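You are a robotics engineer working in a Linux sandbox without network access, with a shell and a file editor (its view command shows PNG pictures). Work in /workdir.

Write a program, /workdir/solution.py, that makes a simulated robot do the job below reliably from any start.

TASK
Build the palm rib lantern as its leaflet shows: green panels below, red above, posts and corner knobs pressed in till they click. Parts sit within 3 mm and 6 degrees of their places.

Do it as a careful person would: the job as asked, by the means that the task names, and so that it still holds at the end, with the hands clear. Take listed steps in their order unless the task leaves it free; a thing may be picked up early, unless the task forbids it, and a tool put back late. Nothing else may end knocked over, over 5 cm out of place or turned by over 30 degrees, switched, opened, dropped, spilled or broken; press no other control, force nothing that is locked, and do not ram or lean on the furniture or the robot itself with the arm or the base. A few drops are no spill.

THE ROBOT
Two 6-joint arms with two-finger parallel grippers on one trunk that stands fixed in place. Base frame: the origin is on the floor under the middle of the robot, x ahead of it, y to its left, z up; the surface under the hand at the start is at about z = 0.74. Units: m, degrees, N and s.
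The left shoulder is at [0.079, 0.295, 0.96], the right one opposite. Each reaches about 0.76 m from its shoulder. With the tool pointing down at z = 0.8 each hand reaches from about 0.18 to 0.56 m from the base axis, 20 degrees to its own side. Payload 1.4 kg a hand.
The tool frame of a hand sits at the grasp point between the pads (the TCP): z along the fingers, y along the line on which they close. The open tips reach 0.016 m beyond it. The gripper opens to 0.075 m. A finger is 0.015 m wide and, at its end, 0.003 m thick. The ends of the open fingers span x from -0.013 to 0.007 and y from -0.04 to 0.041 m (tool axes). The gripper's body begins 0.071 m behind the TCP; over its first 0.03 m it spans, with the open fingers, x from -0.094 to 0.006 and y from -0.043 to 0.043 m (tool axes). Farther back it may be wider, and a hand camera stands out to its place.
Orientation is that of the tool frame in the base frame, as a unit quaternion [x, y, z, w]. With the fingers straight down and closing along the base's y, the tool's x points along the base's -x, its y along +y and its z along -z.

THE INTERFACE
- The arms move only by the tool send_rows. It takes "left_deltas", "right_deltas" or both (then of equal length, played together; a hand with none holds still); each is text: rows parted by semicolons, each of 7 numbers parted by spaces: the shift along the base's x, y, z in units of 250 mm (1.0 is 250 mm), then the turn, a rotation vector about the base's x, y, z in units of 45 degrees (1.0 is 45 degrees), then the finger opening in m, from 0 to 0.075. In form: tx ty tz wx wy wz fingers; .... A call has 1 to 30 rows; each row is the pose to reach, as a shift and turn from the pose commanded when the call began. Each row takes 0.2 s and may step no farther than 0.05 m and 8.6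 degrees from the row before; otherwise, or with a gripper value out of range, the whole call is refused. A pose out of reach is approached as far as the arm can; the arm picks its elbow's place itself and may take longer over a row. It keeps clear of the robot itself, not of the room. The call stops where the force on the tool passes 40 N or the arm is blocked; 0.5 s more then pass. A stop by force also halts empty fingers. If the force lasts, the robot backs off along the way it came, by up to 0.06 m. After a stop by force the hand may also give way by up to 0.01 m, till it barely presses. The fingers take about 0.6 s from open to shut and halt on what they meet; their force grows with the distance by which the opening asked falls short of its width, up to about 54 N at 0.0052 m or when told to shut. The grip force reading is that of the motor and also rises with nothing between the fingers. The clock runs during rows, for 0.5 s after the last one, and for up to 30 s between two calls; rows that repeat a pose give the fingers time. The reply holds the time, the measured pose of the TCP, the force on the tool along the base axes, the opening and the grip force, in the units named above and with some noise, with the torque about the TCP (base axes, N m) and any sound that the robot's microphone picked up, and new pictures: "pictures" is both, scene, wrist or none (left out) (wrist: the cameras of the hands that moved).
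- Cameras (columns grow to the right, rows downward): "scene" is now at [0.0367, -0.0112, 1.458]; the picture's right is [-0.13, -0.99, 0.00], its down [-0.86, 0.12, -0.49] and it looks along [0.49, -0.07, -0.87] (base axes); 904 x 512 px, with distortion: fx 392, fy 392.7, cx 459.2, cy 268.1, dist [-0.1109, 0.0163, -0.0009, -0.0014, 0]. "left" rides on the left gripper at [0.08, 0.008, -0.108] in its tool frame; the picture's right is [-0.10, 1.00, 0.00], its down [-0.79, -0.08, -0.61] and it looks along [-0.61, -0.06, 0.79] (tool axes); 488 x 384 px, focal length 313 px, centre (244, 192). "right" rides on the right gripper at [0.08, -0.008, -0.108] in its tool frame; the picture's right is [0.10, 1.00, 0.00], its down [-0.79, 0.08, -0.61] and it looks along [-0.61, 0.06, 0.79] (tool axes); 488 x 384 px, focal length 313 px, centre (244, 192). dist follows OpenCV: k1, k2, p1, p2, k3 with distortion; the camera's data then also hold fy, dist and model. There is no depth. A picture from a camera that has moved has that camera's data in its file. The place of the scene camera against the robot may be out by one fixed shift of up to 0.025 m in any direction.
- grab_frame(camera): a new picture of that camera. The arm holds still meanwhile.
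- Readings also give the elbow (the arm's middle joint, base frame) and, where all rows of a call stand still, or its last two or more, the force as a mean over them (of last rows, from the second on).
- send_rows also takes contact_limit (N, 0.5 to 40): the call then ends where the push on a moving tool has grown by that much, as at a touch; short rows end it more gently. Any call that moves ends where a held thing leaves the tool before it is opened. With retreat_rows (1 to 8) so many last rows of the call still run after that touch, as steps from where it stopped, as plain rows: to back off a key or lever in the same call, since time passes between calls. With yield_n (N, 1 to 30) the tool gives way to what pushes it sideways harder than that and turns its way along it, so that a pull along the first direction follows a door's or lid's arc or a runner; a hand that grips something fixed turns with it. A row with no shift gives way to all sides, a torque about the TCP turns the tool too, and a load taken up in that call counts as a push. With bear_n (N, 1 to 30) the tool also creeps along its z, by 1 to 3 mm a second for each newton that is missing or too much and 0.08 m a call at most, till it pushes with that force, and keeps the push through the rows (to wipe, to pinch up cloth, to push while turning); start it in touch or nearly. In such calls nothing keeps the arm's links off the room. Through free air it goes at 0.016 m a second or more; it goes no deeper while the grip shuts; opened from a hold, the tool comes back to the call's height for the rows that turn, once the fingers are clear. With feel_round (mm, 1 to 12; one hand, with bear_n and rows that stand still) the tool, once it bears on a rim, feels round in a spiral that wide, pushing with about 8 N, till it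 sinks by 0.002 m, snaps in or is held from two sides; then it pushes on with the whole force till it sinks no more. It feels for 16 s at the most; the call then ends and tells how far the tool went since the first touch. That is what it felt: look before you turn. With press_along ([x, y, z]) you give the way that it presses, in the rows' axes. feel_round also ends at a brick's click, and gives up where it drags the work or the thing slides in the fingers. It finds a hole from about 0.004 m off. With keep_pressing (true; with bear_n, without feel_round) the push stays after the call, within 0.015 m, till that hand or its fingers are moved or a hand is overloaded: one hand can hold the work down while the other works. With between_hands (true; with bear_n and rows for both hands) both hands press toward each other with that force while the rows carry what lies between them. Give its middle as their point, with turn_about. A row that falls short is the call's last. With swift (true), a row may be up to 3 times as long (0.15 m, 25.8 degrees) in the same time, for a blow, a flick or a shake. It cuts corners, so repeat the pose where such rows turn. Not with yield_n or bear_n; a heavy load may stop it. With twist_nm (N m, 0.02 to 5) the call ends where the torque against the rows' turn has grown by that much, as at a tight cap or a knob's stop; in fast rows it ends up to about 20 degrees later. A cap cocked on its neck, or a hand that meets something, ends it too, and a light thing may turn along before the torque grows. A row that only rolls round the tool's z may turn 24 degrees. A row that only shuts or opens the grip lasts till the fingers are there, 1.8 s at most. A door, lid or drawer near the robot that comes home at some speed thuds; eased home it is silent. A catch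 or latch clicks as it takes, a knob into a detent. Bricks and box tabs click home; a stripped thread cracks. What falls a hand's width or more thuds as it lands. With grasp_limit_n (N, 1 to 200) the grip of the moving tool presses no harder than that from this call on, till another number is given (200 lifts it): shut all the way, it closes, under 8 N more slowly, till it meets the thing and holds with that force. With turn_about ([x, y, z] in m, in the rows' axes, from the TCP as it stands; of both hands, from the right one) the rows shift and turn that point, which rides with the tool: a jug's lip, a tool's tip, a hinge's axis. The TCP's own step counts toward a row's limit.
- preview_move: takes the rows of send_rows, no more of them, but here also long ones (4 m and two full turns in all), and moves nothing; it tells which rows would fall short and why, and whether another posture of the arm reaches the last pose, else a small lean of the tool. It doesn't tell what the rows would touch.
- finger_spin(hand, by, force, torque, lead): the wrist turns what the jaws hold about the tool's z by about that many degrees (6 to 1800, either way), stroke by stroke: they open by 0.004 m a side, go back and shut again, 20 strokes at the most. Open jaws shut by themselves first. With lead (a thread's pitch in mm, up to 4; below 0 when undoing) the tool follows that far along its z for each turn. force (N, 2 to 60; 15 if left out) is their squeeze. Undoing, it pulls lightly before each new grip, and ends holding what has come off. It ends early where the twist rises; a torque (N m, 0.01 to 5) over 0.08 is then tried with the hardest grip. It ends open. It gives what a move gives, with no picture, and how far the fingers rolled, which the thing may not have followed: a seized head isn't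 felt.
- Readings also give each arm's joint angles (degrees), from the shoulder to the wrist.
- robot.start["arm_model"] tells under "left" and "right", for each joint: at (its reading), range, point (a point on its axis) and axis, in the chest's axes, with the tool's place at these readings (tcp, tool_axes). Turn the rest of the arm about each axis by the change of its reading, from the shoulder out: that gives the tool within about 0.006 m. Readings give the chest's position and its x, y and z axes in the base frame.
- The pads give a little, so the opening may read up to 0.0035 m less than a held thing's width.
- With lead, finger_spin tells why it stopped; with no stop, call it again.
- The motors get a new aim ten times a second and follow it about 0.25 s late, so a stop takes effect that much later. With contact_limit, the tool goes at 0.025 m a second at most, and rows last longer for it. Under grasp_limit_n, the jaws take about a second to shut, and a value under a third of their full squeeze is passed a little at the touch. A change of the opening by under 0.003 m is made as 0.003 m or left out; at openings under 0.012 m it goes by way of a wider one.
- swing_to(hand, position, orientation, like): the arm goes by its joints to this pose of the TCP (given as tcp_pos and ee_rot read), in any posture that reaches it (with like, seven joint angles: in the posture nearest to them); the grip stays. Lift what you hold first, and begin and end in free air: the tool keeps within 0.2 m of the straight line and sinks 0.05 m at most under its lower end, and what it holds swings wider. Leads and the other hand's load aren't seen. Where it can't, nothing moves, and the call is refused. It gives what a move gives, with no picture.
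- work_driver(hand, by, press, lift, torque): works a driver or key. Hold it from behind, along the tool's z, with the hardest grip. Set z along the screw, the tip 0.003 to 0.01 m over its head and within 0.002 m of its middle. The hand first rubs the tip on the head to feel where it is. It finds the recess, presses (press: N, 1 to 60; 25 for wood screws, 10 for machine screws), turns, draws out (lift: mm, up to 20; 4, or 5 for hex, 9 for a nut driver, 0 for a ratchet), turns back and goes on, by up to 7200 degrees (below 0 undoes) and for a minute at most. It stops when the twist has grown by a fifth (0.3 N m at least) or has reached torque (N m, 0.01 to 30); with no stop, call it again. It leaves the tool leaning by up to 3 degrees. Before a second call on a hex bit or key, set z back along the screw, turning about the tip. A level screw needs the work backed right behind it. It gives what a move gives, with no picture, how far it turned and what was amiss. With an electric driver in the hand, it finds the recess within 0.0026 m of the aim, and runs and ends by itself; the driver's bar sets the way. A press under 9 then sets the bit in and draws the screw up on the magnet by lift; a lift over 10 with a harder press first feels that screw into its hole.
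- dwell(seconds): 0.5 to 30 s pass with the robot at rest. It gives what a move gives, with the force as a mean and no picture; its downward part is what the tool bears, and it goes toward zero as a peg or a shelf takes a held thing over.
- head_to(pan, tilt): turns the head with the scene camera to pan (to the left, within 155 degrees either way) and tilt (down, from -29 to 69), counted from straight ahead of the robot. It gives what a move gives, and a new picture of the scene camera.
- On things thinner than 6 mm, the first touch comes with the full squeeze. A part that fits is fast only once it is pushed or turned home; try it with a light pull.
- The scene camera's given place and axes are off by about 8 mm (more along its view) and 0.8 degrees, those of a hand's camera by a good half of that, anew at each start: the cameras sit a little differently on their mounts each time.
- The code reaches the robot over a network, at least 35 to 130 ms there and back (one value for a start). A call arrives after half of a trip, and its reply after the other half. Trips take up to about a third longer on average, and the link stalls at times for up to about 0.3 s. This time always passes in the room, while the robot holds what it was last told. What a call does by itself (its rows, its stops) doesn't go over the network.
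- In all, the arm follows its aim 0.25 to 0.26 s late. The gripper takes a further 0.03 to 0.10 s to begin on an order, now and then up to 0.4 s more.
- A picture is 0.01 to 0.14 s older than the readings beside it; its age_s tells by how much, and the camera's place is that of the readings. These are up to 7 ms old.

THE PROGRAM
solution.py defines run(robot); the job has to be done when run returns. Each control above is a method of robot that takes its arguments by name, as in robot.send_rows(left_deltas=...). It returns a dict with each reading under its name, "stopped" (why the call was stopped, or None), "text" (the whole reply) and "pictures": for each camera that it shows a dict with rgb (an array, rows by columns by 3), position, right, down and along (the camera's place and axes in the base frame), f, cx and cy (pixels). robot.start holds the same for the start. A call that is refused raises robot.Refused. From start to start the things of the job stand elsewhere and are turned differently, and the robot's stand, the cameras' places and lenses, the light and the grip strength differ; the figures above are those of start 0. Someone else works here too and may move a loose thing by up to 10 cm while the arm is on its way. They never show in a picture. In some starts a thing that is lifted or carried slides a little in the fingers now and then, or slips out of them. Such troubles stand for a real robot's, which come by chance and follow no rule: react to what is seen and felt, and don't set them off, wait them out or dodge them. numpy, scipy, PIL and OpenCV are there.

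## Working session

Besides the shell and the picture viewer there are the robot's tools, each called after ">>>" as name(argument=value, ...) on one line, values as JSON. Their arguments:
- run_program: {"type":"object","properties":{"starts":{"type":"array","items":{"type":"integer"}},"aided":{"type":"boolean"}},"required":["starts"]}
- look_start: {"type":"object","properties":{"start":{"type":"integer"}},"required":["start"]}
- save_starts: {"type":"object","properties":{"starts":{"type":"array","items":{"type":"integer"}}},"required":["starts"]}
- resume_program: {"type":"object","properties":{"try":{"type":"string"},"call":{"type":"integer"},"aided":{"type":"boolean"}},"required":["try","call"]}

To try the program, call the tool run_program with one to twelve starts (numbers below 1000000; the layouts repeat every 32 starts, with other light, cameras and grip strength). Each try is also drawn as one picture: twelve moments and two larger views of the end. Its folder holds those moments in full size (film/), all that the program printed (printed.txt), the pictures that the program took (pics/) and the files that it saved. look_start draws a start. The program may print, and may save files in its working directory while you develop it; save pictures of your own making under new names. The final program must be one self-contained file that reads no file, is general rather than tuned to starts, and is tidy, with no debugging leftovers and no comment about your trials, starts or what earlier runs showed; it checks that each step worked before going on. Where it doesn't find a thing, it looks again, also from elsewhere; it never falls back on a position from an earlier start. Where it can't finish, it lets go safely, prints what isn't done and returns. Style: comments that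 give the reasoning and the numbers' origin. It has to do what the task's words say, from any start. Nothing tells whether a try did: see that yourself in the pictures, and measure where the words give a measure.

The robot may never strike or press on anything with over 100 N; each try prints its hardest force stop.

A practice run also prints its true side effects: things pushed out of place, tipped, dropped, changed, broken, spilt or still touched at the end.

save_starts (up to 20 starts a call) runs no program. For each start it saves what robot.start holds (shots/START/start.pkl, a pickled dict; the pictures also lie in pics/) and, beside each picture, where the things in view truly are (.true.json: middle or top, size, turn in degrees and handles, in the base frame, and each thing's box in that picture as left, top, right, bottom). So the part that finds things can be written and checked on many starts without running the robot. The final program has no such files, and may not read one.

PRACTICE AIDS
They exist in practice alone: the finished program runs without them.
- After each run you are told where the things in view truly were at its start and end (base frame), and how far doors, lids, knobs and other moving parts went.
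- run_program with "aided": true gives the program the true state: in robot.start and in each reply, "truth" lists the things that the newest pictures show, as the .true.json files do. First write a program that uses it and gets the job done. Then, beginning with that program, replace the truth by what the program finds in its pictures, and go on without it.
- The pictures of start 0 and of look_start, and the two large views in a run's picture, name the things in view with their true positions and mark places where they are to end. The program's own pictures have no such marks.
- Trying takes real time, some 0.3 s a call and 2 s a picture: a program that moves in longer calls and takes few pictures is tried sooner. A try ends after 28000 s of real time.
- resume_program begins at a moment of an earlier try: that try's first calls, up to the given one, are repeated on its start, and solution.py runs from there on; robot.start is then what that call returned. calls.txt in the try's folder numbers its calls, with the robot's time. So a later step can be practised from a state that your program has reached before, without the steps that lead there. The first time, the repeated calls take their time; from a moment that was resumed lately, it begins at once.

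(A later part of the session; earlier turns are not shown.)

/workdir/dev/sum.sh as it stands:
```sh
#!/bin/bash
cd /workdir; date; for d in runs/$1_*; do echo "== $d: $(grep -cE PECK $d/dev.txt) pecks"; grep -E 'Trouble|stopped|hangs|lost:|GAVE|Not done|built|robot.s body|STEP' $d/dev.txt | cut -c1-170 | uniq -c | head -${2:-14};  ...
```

```bash
cd /workdir; dev/sum.sh 040
```

```text
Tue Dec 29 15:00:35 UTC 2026
== runs/040_start65: 0 pecks
      1 Trouble: the knob has been moved.
      1 The lantern is built.
== runs/040_start71: 0 pecks
      1 The lantern is built.
== runs/040_start73: 0 pecks
      1 The lantern is built.
== runs/040_start74: 0 pecks
      2   lost: ['knob']
      1    #49 send_rows {'stopped': 'stopped in row 5 (right hand): the held thing left the tool; the commanded pose is now the measured one'}
      1 Trouble: the fingers stand 0 mm apart, so do not hold the roof.
      5   lost: ['knob']
      1    #120 send_rows {'stopped': 'stopped in row 16 (left hand): the held thing left the tool; the commanded pose is now the measured one'}
      1 Trouble: the fingers stand 23 mm apart, so do not hold the cup.
      1   lost: ['knob', 'cup']
      1 Trouble: the cup is nowhere to be seen.
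      1   lost: ['knob', 'cup']
      1 Trouble: the cup is not where it was.
      1   lost: ['knob', 'cup']
      1 Trouble: the cup is not where it was.
      1   lost: ['cup', 'knob']
      1 Trouble: the cup is nowhere to be seen.
== runs/040_start76: 4 pecks
      1 The lantern is built.
== runs/040_start78: 0 pecks
      1 The lantern is built.
== runs/040_start80: 2 pecks
      1 The lantern is built.
== runs/040_start83: 0 pecks
      1 The lantern is built.
== runs/040_start84: 3 pecks
      1 The lantern is built.
== runs/040_start85: 0 pecks
      1 The lantern is built.
== runs/040_start86: 3 pecks
      1 The lantern is built.
== runs/040_start87: 3 pecks
      1 Trouble: the cup is not where it was.
      1    #736 send_rows {'stopped': 'stopped in row 8 (right hand): the held thing left the tool; the commanded pose is now the measured one', 'heard': 'thud'}
      1 Trouble: the fingers stand 0 mm apart, so do not hold the roof.
      1 The lantern is built.
```

```bash
cd /workdir; wc src/p*.py; cat src/p1*.py src/p2*.py
```

```text
   182    969   7129 src/p1_geometry.py
   271   1983  14824 src/p2_parts.py
   279   2088  16171 src/p3_vision.py
   298   1643  14442 src/p4_world.py
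   285   1765  15067 src/p5_motion.py
   324   2245  18248 src/p6_bench.py
   219   1653  12213 src/p7_plans.py
   315   1882  16104 src/p8_skills.py
   351   1975  17494 src/p9_job.py
  2524  16203 131692 total
"""Builds the palm rib lantern with two arms.

The arms' readings are off by degrees, while the parts fit to about a millimetre.  So the program
keeps a model of the kit and of the robot's own errors in one Kalman filter, and corrects both by
fitting the model's edges to every picture.  Grips and paths are searched against that model.
Each part is looked at before it is taken, in the hand, over its seat and after it is let go.

Poses are 4x4 matrices in the base frame; lengths are in metres and angles in degrees.
"""
import functools
import itertools
import re
from types import SimpleNamespace

import cv2
import numpy as np
from scipy.spatial import ConvexHull
from scipy.spatial.transform import Rotation

MM = 0.001
X, Y, Z = np.eye(3)
TABLE = 0.74


class Trouble(Exception):
    """A step did not work; the message says what was seen or felt."""


# ------------------------------------------------------------------------------------ geometry

def shift(x=0.0, y=0.0, z=0.0):
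    x, y, z = np.broadcast_arrays(x, y, z)
    pose = np.tile(np.eye(4), x.shape + (1, 1))
    pose[..., :3, 3] = np.stack([x, y, z], -1)
    return pose


def turn(axis, degrees):
    """Pose(s) turned about the coordinate axis 'x', 'y' or 'z'."""
    k = "xyz".index(axis)
    i, j = (k + 1) % 3, (k + 2) % 3
    angle = np.radians(degrees)
    pose = np.zeros(np.shape(angle) + (4, 4))
    pose[..., k, k] = pose[..., 3, 3] = 1
    pose[..., i, i] = pose[..., j, j] = np.cos(angle)
    pose[..., j, i] = np.sin(angle)
    pose[..., i, j] = -np.sin(angle)
    return pose


def inverse(pose):
    back = np.zeros_like(pose)
    back[..., :3, :3] = np.swapaxes(pose[..., :3, :3], -1, -2)
    back[..., :3, 3:] = -back[..., :3, :3] @ pose[..., :3, 3:]
    back[..., 3, 3] = 1
    return back


def carry(pose, points):
    """Points (n, 3) taken into the frame in which the pose(s) are given."""
    return points @ np.swapaxes(pose[..., :3, :3], -1, -2) + pose[..., None, :3, 3]


def nudge(twist):
    """Pose(s) from a shift (m) and a rotation vector (rad)."""
    twist = np.asarray(twist, float)
    pose = shift(*np.moveaxis(twist[..., :3], -1, 0))
    pose[..., :3, :3] = Rotation.from_rotvec(twist[..., 3:]).as_matrix()
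    return pose


def twist_of(pose):
    return np.concatenate([pose[..., :3, 3], Rotation.from_matrix(pose[..., :3, :3]).as_rotvec()], -1)


def adjoint(pose):
    """Takes a small twist from a pose's own axes into the axes in which the pose is given."""
    out = np.zeros((6, 6))
    out[:3, :3] = out[3:, 3:] = pose[:3, :3]
    out[:3, 3:] = np.cross(pose[:3, 3], pose[:3, :3].T).T
    return out


def spread(metres, degrees):
    """Six standard deviations of a pose; each half is one number or three."""
    return np.r_[np.ones(3) * metres, np.ones(3) * np.radians(degrees)]


def length(vectors):
    return np.sqrt(np.einsum("...i,...i", vectors, vectors))


def unit(vectors):
    return vectors / np.maximum(length(vectors), 1e-12)[..., None]


def yaw_of(pose):
    return np.degrees(np.arctan2(pose[..., 1, 0], pose[..., 0, 0]))


def tilt_of(pose):
    return np.degrees(np.arccos(np.clip(pose[..., 2, 2], -1, 1)))


def pointing(yaw, pitch):
    """The tool's axes with the fingers down, then swung forward by pitch towards the heading yaw.

    The camera trails behind the fingers, and a larger pitch both lowers it and adds reach.
    """
    return turn("z", yaw) @ turn("y", 180 - np.asarray(pitch, float))


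# ---------------------------------------------------------------------------------- kinematics
# Link lengths and joint ranges are those of robot.start["arm_model"]; the arms mirror each other.

SIDES = {"left": 1, "right": -1}
SHOULDER = np.array([0.06, 0.3, 0.96])
SHOULDER_OFFSET, UPPER_ARM, FOREARM, WRIST_LINK = 0.02, 0.264, np.array([-0.06, 0, 0.245]), 0.074
WRIST_TO_TCP = np.array([0.044, 0, 0.1662])
STRAIGHT_ELBOW = np.degrees(np.arctan2(-FOREARM[0], FOREARM[2]))
# The elbow's range is cut 10 degrees short of straight, where the arm loses control of its reach.
JOINT_RANGE = np.array([[-148, 173], [-88, 118], [STRAIGHT_ELBOW + 10, 175], [-88, 88], [2, 178], [-118, 118]])


def link_poses(sign, joints):
    """Poses of the six links, each at its joint, and of the tool; joints may be (..., 6)."""
    q = np.moveaxis(np.asarray(joints, float), -1, 0)
    steps = [shift(*SHOULDER * [1, sign, 1]) @ turn("z", -sign * q[0]),
             shift(x=SHOULDER_OFFSET) @ turn("y", q[1]),
             shift(z=UPPER_ARM) @ turn("y", q[2]),
             shift(*FOREARM) @ turn("y", q[3]),
             shift(z=WRIST_LINK) @ turn("x", -sign * (q[4] - 90)),
             turn("z", -sign * q[5]),
             shift(*WRIST_TO_TCP)]
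    return list(itertools.accumulate(steps, np.matmul))


def tool_pose(sign, joints):
    return link_poses(sign, joints)[-1]


def joint_twists(sign, joints):
    """(6, 6): column i is the tool's twist about the base origin for one radian of joint i."""
    links = link_poses(sign, joints)[:6]
    own_axes = [-sign * Z, Y, Y, Y, -sign * X, -sign * Z]
    axes = np.array([link[:3, :3] @ axis for link, axis in zip(links, own_axes)])
    return np.c_[np.cross([link[:3, 3] for link in links], axes), axes].T


def joints_for(sign, pose):
    """Elbow-up joint angles for the tool pose(s); NaN where the arm is too short."""
    wrist = pose[..., :3, 3] - pose[..., :3, :3] @ WRIST_TO_TCP - SHOULDER * [1, sign, 1]
    heading = np.degrees(np.arctan2(wrist[..., 1], wrist[..., 0]))
    in_plane = turn("z", -heading) @ pose
    pitch = np.degrees(np.arctan2(in_plane[..., 0, 2], in_plane[..., 2, 2])) % 360
    lean = np.degrees(np.arcsin(np.clip(in_plane[..., 1, 2], -1, 1)))
    roll = yaw_of(turn("x", lean) @ turn("y", -pitch) @ in_plane)
    out = length(wrist[..., :2]) - SHOULDER_OFFSET - WRIST_LINK * np.sin(np.radians(pitch))
    up = wrist[..., 2] - WRIST_LINK * np.cos(np.radians(pitch))
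    fore = length(FOREARM)
    cosine = (out ** 2 + up ** 2 - UPPER_ARM ** 2 - fore ** 2) / (2 * UPPER_ARM * fore)
    bend = np.arccos(np.where(np.abs(cosine) <= 1, cosine, np.nan))
    shoulder = np.degrees(np.arctan2(out, up) - np.arctan2(fore * np.sin(bend), UPPER_ARM + fore * np.cos(bend)))
    elbow = np.degrees(bend) + STRAIGHT_ELBOW
    return np.stack([-sign * heading, shoulder, elbow, pitch - shoulder - elbow, 90 + sign * lean, -sign * roll], -1)


def joint_room(joints):
    """Degrees left to the nearest end of a joint's range."""
    room = np.minimum(joints - JOINT_RANGE[:, 0], JOINT_RANGE[:, 1] - joints).min(-1)
    return np.nan_to_num(room, nan=-90.0)


def gravity_torques(sign, joints):
    """Rough load on each joint (N m).  Only its trend matters: the filter learns the sag per N m."""
    links = link_poses(sign, joints)
    at = [link[:3, 3] for link in links]
    centres = [at[0], (at[1] + at[2]) / 2, (at[2] + at[3]) / 2, (at[3] + at[4]) / 2, at[4],
               carry(links[6], np.array([[-0.04, 0, -0.09]]))[0]]
    weights = np.outer([0, 12, 10, 4.5, 4, 7], -Z)
    carried = np.cumsum(np.c_[weights, np.cross(centres, weights)][::-1], 0)[::-1]
    return (carried * joint_twists(sign, joints).T).sum(1)


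# -------------------------------------------------------------------------------------- shapes
# Sizes in this section are in millimetres, measured in close pictures of the kit and the hands.
# A part's origin is the middle of its underside, with z up.

BLUE, BROWN, PALE, GREEN, RED, LIGHT, DARK = range(7)
FAR = 0.06  # gaps wider than this are not measured
CORNERS = np.array([[1, 1], [-1, 1], [-1, -1], [1, -1]])


class Solid:
    """A convex piece of a thing.  Untraced pieces hide others but give no edges to fit."""

    def __init__(self, corners, colour, traced=True):
        corners = np.asarray(corners, float) * MM
        hull = ConvexHull(corners)
        self.planes, face = np.unique(hull.equations.round(7) + 0.0, axis=0, return_inverse=True)
        self.corners, self.colour, self.traced = corners, colour, traced
        self.centre = (corners.min(0) + corners.max(0)) / 2
        self.radius = length(corners - self.centre).max()
        normals = self.planes[face.ravel(), :3]
        self.edges = [(*corners[np.delete(hull.simplices[i], k)], normals[i], normals[j])
                      for i, around in enumerate(hull.neighbors) for k, j in enumerate(around)
                      if traced and i < j and normals[i] @ normals[j] < 0.9999]

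    def contains(self, points):
        return (points @ self.planes[:, :3].T + self.planes[:, 3]).max(1) < 0


def box(*ranges):
    return list(itertools.product(*ranges))


def ring(radius, z, x=0.0, y=0.0, sides=24):
    """A polygon with the area of the circle."""
    angle = (np.arange(sides) + 0.5) * 2 * np.pi / sides
    radius = radius * np.sqrt(2 * np.pi / sides / np.sin(2 * np.pi / sides))
    return np.c_[x + radius * np.cos(angle), y + radius * np.sin(angle), np.full(sides, z)]


def lathe(*profile, sides=24):
    return np.vstack([ring(radius, z, sides=sides) for radius, z in profile])


def squares(*profile):
    return np.vstack([ring(1, z, sides=4) * [0, 0, 1] + np.c_[CORNERS * half, np.zeros(4)] for half, z in profile])


def block(xs, ys, zs, rounding=0.0):
    """A box to keep clear of, with its upright edges rounded: centre, half sizes and radius."""
    ends = np.array([xs, ys, zs], float)
    return np.r_[ends.mean(1), np.ptp(ends, axis=1) / 2, rounding] * MM


def pillar(radius, zs):
    return block((-radius, radius), (-radius, radius), zs, radius)


def beyond(a, b):
    """The signed distance to a corner, from the signed distances to its two sides."""
    return np.where(np.minimum(a, b) > 0, np.sqrt(a * a + b * b), np.maximum(a, b))


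def skin(blocks, spacing):
    """Points spread over the surfaces of the blocks."""
    points = []
    for row in blocks:
        centre, half, rounding = row[:3], row[3:6], row[6]
        grid = np.array(box(*[np.linspace(-h, h, 2 + int(2 * h / spacing)) for h in half]))
        grid = grid[np.isclose(np.abs(grid), half).any(1)]
        core = np.clip(grid[:, :2], rounding - half[:2], half[:2] - rounding)
        rim = grid[:, :2] - core
        grid[:, :2] = core + unit(rim) * np.minimum(length(rim), rounding)[:, None]
        points.append(grid + centre)
    return np.vstack(points)


class Kind:
    """What a sort of thing looks like (solids, and rims of holes) and what room it takes (blocks).

    turns is the number of turns about z that leave it looking the same; 0 for a round thing.
    """

    def __init__(self, name, solids, blocks=(), rims=(), turns=1, spacing=4.0):
        self.name, self.solids, self.turns, self.colour = name, solids, turns, solids[0].colour
        self.blocks = np.array(blocks).reshape(-1, 7)
        self.radius = max(length(solid.centre) + solid.radius for solid in solids)
        edges = [(*edge, solid) for solid in solids for edge in solid.edges]
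        edges += [(a * MM, b * MM, Z, Z, None) for rim in rims for a, b in zip(rim, np.roll(rim, 1, 0))]
        rows = [np.zeros((0, 14))]
        for a, b, one, other, solid in edges:
            count = int(np.ceil(length(b - a) / (spacing * MM)))
            points = a + np.outer((np.arange(count) + 0.5) / count, b - a)
            # Where another piece carries one of the two faces on, the edge is only a seam.
            for piece in solids:
                for beside in (one - 0.2 * other, other - 0.2 * one):
                    if solid and piece is not solid:
                        points = points[~piece.contains(points + 0.3 * MM * (beside - 0.8 * (one + other) * (one @ other)))]
            crease = solid is None or one @ other < 0.6
            fields = np.r_[(b - a) / count, one, other, (solid or self).colour, crease]
            rows.append(np.c_[points, np.tile(fields, (len(points), 1))])
        rows = np.vstack(rows)
        self.points, self.steps, self.one_face, self.other_face = np.split(rows[:, :12], 4, 1)
        self.colours, self.creases = rows[:, 12].astype(int), rows[:, 13] > 0

    def cloud(self):
        return skin(self.blocks, 9 * MM)

    def bounds(self):
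        """The corners of a box round all the blocks."""
        centres, halves = self.blocks[:, :3], self.blocks[:, 3:6]
        return np.array(box(*zip((centres - halves).min(0), (centres + halves).max(0))))

    def gaps(self, pose, points):
        """Distance from each point to the blocks at this pose; negative inside, infinite far away."""
        gaps, near = np.full(len(points), np.inf), np.arange(len(points))
        for column, corners in zip(points.T, carry(pose, self.bounds).T):
            near = near[np.abs(column[near] - corners.mean()) < np.ptp(corners) / 2 + FAR]
            if not len(near):
                return gaps
        local = carry(inverse(pose), points[near]).T
        least = gaps[near]
        for row in self.blocks:
            x, y, z = np.abs(local - row[:3, None]) - (row[3:6] - [row[6], row[6], 0])[:, None]
            least = np.minimum(least, beyond(beyond(x, y) - row[6], z))
        gaps[near] = least
        return gaps


CLOTH = 0.7  # what stands on the table is seen from this height on
POST_AT, BASE_TOP, RECESS_FLOOR, RECESS_RADIUS = 58, 24, 16, 23.4
TENON, POST_SHOULDER, POST_LENGTH = 15, 137, 160
PANEL_HALF, PANEL_HEIGHT = 53, 60
FRAME_TOP, FRAME_OPENING = 10, 39.7

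BASE = Kind("base", [Solid(squares((75, CLOTH), (75, BASE_TOP)), BROWN)], [block((-75, 75), (-75, 75), (0, BASE_TOP))],
            [ring(RECESS_RADIUS, BASE_TOP)] + [squares((6.05, BASE_TOP)) + [*at, 0] for at in CORNERS * POST_AT],
            turns=4, spacing=5)

FRAME_BARS = [((-75, 75), (FRAME_OPENING, 75)), ((-75, 75), (-75, -FRAME_OPENING)),
              ((FRAME_OPENING, 75), (-FRAME_OPENING, FRAME_OPENING)),
              ((-75, -FRAME_OPENING), (-FRAME_OPENING, FRAME_OPENING))]
FRAME = Kind("top frame", [Solid(box(*bar, (0, FRAME_TOP)), BROWN) for bar in FRAME_BARS],
             [block(*bar, (0, FRAME_TOP)) for bar in FRAME_BARS],
             [ring(4.15, FRAME_TOP, *at, sides=12) for at in CORNERS * POST_AT], turns=4, spacing=5)

# A post is a core with a rib on each corner.  The grooves between the ribs flare at the top.
RIB = np.array(box((3.5, 9), (3.5, 9), (TENON, POST_SHOULDER - 5)) + box((5.7, 9), (5.7, 9), (POST_SHOULDER,)))
POST = Kind("post", [Solid(RIB * [*signs, 1], PALE) for signs in CORNERS]
            + [Solid(squares((4, TENON), (4, POST_SHOULDER)), PALE, traced=False),
               Solid(squares((4.5, 0), (5.8, 2), (5.8, TENON)), PALE),
               Solid(lathe((3.8, POST_SHOULDER), (3.8, POST_LENGTH - 2.5), (1.8, POST_LENGTH), sides=12), PALE)],
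            [block((-9, 9), (-9, 9), (TENON, POST_SHOULDER)), block((-6, 6), (-6, 6), (0, TENON)),
             pillar(3.8, (POST_SHOULDER, POST_LENGTH))], turns=4)


def panel_kind(name, colour):
    """Two stiles and two rails round a band of coloured weave; the length is along x."""
    bars = [((45, PANEL_HALF), (0, PANEL_HEIGHT)), ((-PANEL_HALF, -45), (0, PANEL_HEIGHT)),
            ((-45, 45), (0, 7)), ((-45, 45), (PANEL_HEIGHT - 7, PANEL_HEIGHT))]
    solids = [Solid(box(xs, (-3, 3), zs), PALE) for xs, zs in bars]
    solids.append(Solid(box((-45, 45), (-1.5, 1.5), (17, 43)), colour, traced=False))
    return Kind(name, solids, [block((-PANEL_HALF, PANEL_HALF), (-3, 3), (0, PANEL_HEIGHT))], turns=2)


PANELS = {GREEN: panel_kind("green panel", GREEN), RED: panel_kind("red panel", RED)}

CUP_FLOOR = 4
CUP = Kind("cup", [Solid(lathe((22.3, 20.6), (22.3, 21.6)), LIGHT), Solid(lathe((22, 0), (22, 20.6)), BLUE, traced=False)],
           [pillar(22.5, (0, 22))], [ring(19.3, 21.6)], turns=0)
CANDLE = Kind("candle", [Solid(lathe((18, 0), (18, 42.2)), LIGHT),
                         Solid(lathe((2.6, 42.2), (3.9, 48), (3.4, 53), (0.7, 61.5), sides=12), PALE)],
              [pillar(18, (0, 43)), pillar(4, (43, 62))], turns=0)
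KNOB = Kind("knob", [Solid(lathe((10, 0), (10.3, 16.8), (8.4, 21), (4.4, 24), (1, 25), sides=20), BROWN)],
            [pillar(10.5, (0, 25))], turns=0)
ROOF_PLUG = 8
ROOF = Kind("roof", [Solid(squares((45, ROOF_PLUG), (45, 11.6), (6, 32.6)), PALE),
                     Solid(lathe((10.5, 31), (10.5, 48), (8.5, 50), sides=20), BROWN),
                     Solid(squares((38, 0), (38, ROOF_PLUG)), PALE, traced=False)],
            [block((-45, 45), (-45, 45), (0, 14)), block((-32, 32), (-32, 32), (14, 22)),
             block((-18, 18), (-18, 18), (22, 30)), pillar(10.5, (30, 50))], turns=4)

# How the parts that can fall over lie at the origin.
LYING = {kind: shift(z=radius * MM) @ turn(axis, 90) @ shift(z=-middle * MM) for kind, radius, axis, middle in
         [(POST, 9, "y", 80), (KNOB, 10.3, "y", 12), (CANDLE, 18, "y", 21), (PANELS[GREEN], 3, "x", 30),
          (PANELS[RED], 3, "x", 30)]}

# The racks, and where the posts and the panels stand in them.
POST_RACK = Kind("post rack", [Solid(box((-30, 30), (-100, 100), (CLOTH, 24)), PALE)],
                 [block((-30, 30), (-100, 100), (0, 24))], turns=2, spacing=5)
POST_SLOTS = [shift(0, y * MM, 9 * MM) for y in (75, 25, -25, -75)]
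PANEL_ROWS = (-75, -25, 25, 75)
RACK_PIECES = [((-100, 100), (-125, 125), (CLOTH, 6))] + [((x + a, x + b), (-125, 125), (6, 21))
                                                      for x in PANEL_ROWS for a, b in ((-12.2, -4.2), (4.2, 12.2))]
PANEL_RACK = Kind("panel rack", [Solid(box(*piece), PALE) for piece in RACK_PIECES],
                  [block((-100, 100), (-125, 125), (0, 22))], turns=2, spacing=8)
PANEL_SLOTS = [shift(x * MM, y * MM, 6 * MM) @ turn("z", 90) for x in PANEL_ROWS for y in (-64, 64)]
SLOT_DEPTH = 15 * MM  # in both racks
RACKED = (POST, *PANELS.values())


def obstacle(name, blocks):
    """Something that is only to be kept clear of."""
    return Kind(name, [Solid(box((0, 1), (0, 1), (-9, -8)), LIGHT, traced=False)], blocks)


# The robot's own deck with the head's mast and the arms' feet.  The deck also hides things near it.
TRUNK = [block((-150, 90), (-90, 90), (850, 1600))] + [block((5, 115), (y - 55, y + 55), (850, 1020), 55) for y in (-300, 300)]
DECK = obstacle("deck", [block((-300, 169), (-450, 450), (790, 856))] + TRUNK)
DECK_FRONT = Kind("deck", [Solid(box((60, 173), (y, y + 130), (785, 858)), DARK, traced=False)
                           for y in range(-455, 455, 130)])  # in pieces, as the lens bends its long edge
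# By preview_move, the robot stops a hand that it reads as 16 mm from these blocks.
KEEP_OUT, KEEP_OUT_GAP = obstacle("deck", [block((-300, 155), (-450, 450), (790, 850))] + TRUNK), 16 * MM
LANTERN = obstacle("lantern", [block((-75, 75), (-75, 75), (0, 181))])  # the room that it will take


def filled(holder, contents):
    """A rack or the base with its contents (kinds and poses) as one thing, to be found by that outline."""
    pieces = [Solid(carry(pose, solid.corners) / MM, solid.colour, solid.traced)
              for kind, pose in contents for solid in kind.solids]
    return Kind(holder.name, holder.solids + pieces, holder.blocks, turns=holder.turns, spacing=8) if pieces else holder


# A finger is a blade, here the one on the +y side with the hand shut.  Each section gives z, the x
# of the far edge, and the y of the inner and the outer face; the edge next to the camera is straight.
FINGER_EDGE = 6.0
FINGER_SECTIONS = [(13.8, -6.3, 0, 2.8), (-12.8, -29.2, 0.75, 7.5), (-49.4, -62.4, 3.4, 22.8), (-61, -75, 4, 23.5)]
# Only the fingers' last 16 mm close flat on a thing; this is the middle of that patch.
GRIP_POINT = np.array([-1, 0, 8]) * MM


def finger_kind(side):
    cuts = [np.array(box((far, FINGER_EDGE), (inner, outer), (z,))) * [1, side, 1]
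            for z, far, inner, outer in FINGER_SECTIONS]
    carriage = np.array(box((-94, 6), (-38, 24), (-70, -60))) * [1, side, 1]
    return Kind("finger", [Solid(np.vstack(cuts[:2]), DARK), Solid(np.vstack(cuts[1:3]), DARK),
                           Solid(np.vstack(cuts[2:]), DARK, traced=False), Solid(carriage, DARK, traced=False)],
                spacing=2)


FINGERS = {side: finger_kind(side) for side in (1, -1)}


@functools.lru_cache(64)
def hand_balls(sign, opening):
    """Balls (x, y, z, radius) in the tool frame that fill out the hand with its camera."""
    depths, far, inner, outer = np.array(FINGER_SECTIONS)[::-1].T
    finger = [(x, np.interp(z, depths, face), z)
              for z in np.r_[16, 12:-61:-6] for face in (inner, outer)  # the tips touch 16 mm out, as is stated
              for x in np.linspace(np.interp(z, depths, far) - 1, 7, 3 + int(-np.interp(z, depths, far) / 9))]
    finger += box(np.linspace(-94, 6, 11), np.linspace(-38, 24, 7), [-60]) + box([-94, -85, -75], [4, 14, 24], [-52])
    finger = np.array(finger) * MM + Y * opening / 2
    points = np.vstack([finger, finger * [1, -1, 1], skin([block((-94, 6), (-52, 52), (-100, -70))], 0.02)])
    stalk = [(x, 8 * sign * (x + 20) / 100, -125 + 0.17 * (x + 20), 7) for x in range(-20, 70, 10)]
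    balls = [(80, 8 * sign, -108, 21), (-44, 0, -115, 33), (-44, 0, -145, 33), (-85, 0, -105, 20)] + stalk
    return np.vstack([np.c_[points, np.zeros(len(points))], np.array(balls) * MM])


def link_balls(sign, joints):
    """Balls (..., n, 4) along the forearm, round the wrist and its motor, and roughly over the hand."""
    links = link_poses(sign, joints)
    local = [(2, np.outer(np.linspace(0, 1, 7), FOREARM), 0.048),
             (3, np.array([[0, 0, 0.04], [0, 0, WRIST_LINK], [-0.055, 0, WRIST_LINK]]), 0.042),
             (6, np.array([[-0.044, 0, -0.13], [-0.044, 0.03, -0.07], [-0.044, -0.03, -0.07], [-0.01, 0, -0.02],
                           [0.06, 0, -0.11]]), 0.05)]
    centres = np.concatenate([carry(links[index], points) for index, points, _ in local], -2)
    radii = np.concatenate([np.full(len(points), radius) for _, points, radius in local])
    return np.concatenate([centres, np.broadcast_to(radii[:, None], centres.shape[:-1] + (1,))], -1)
```

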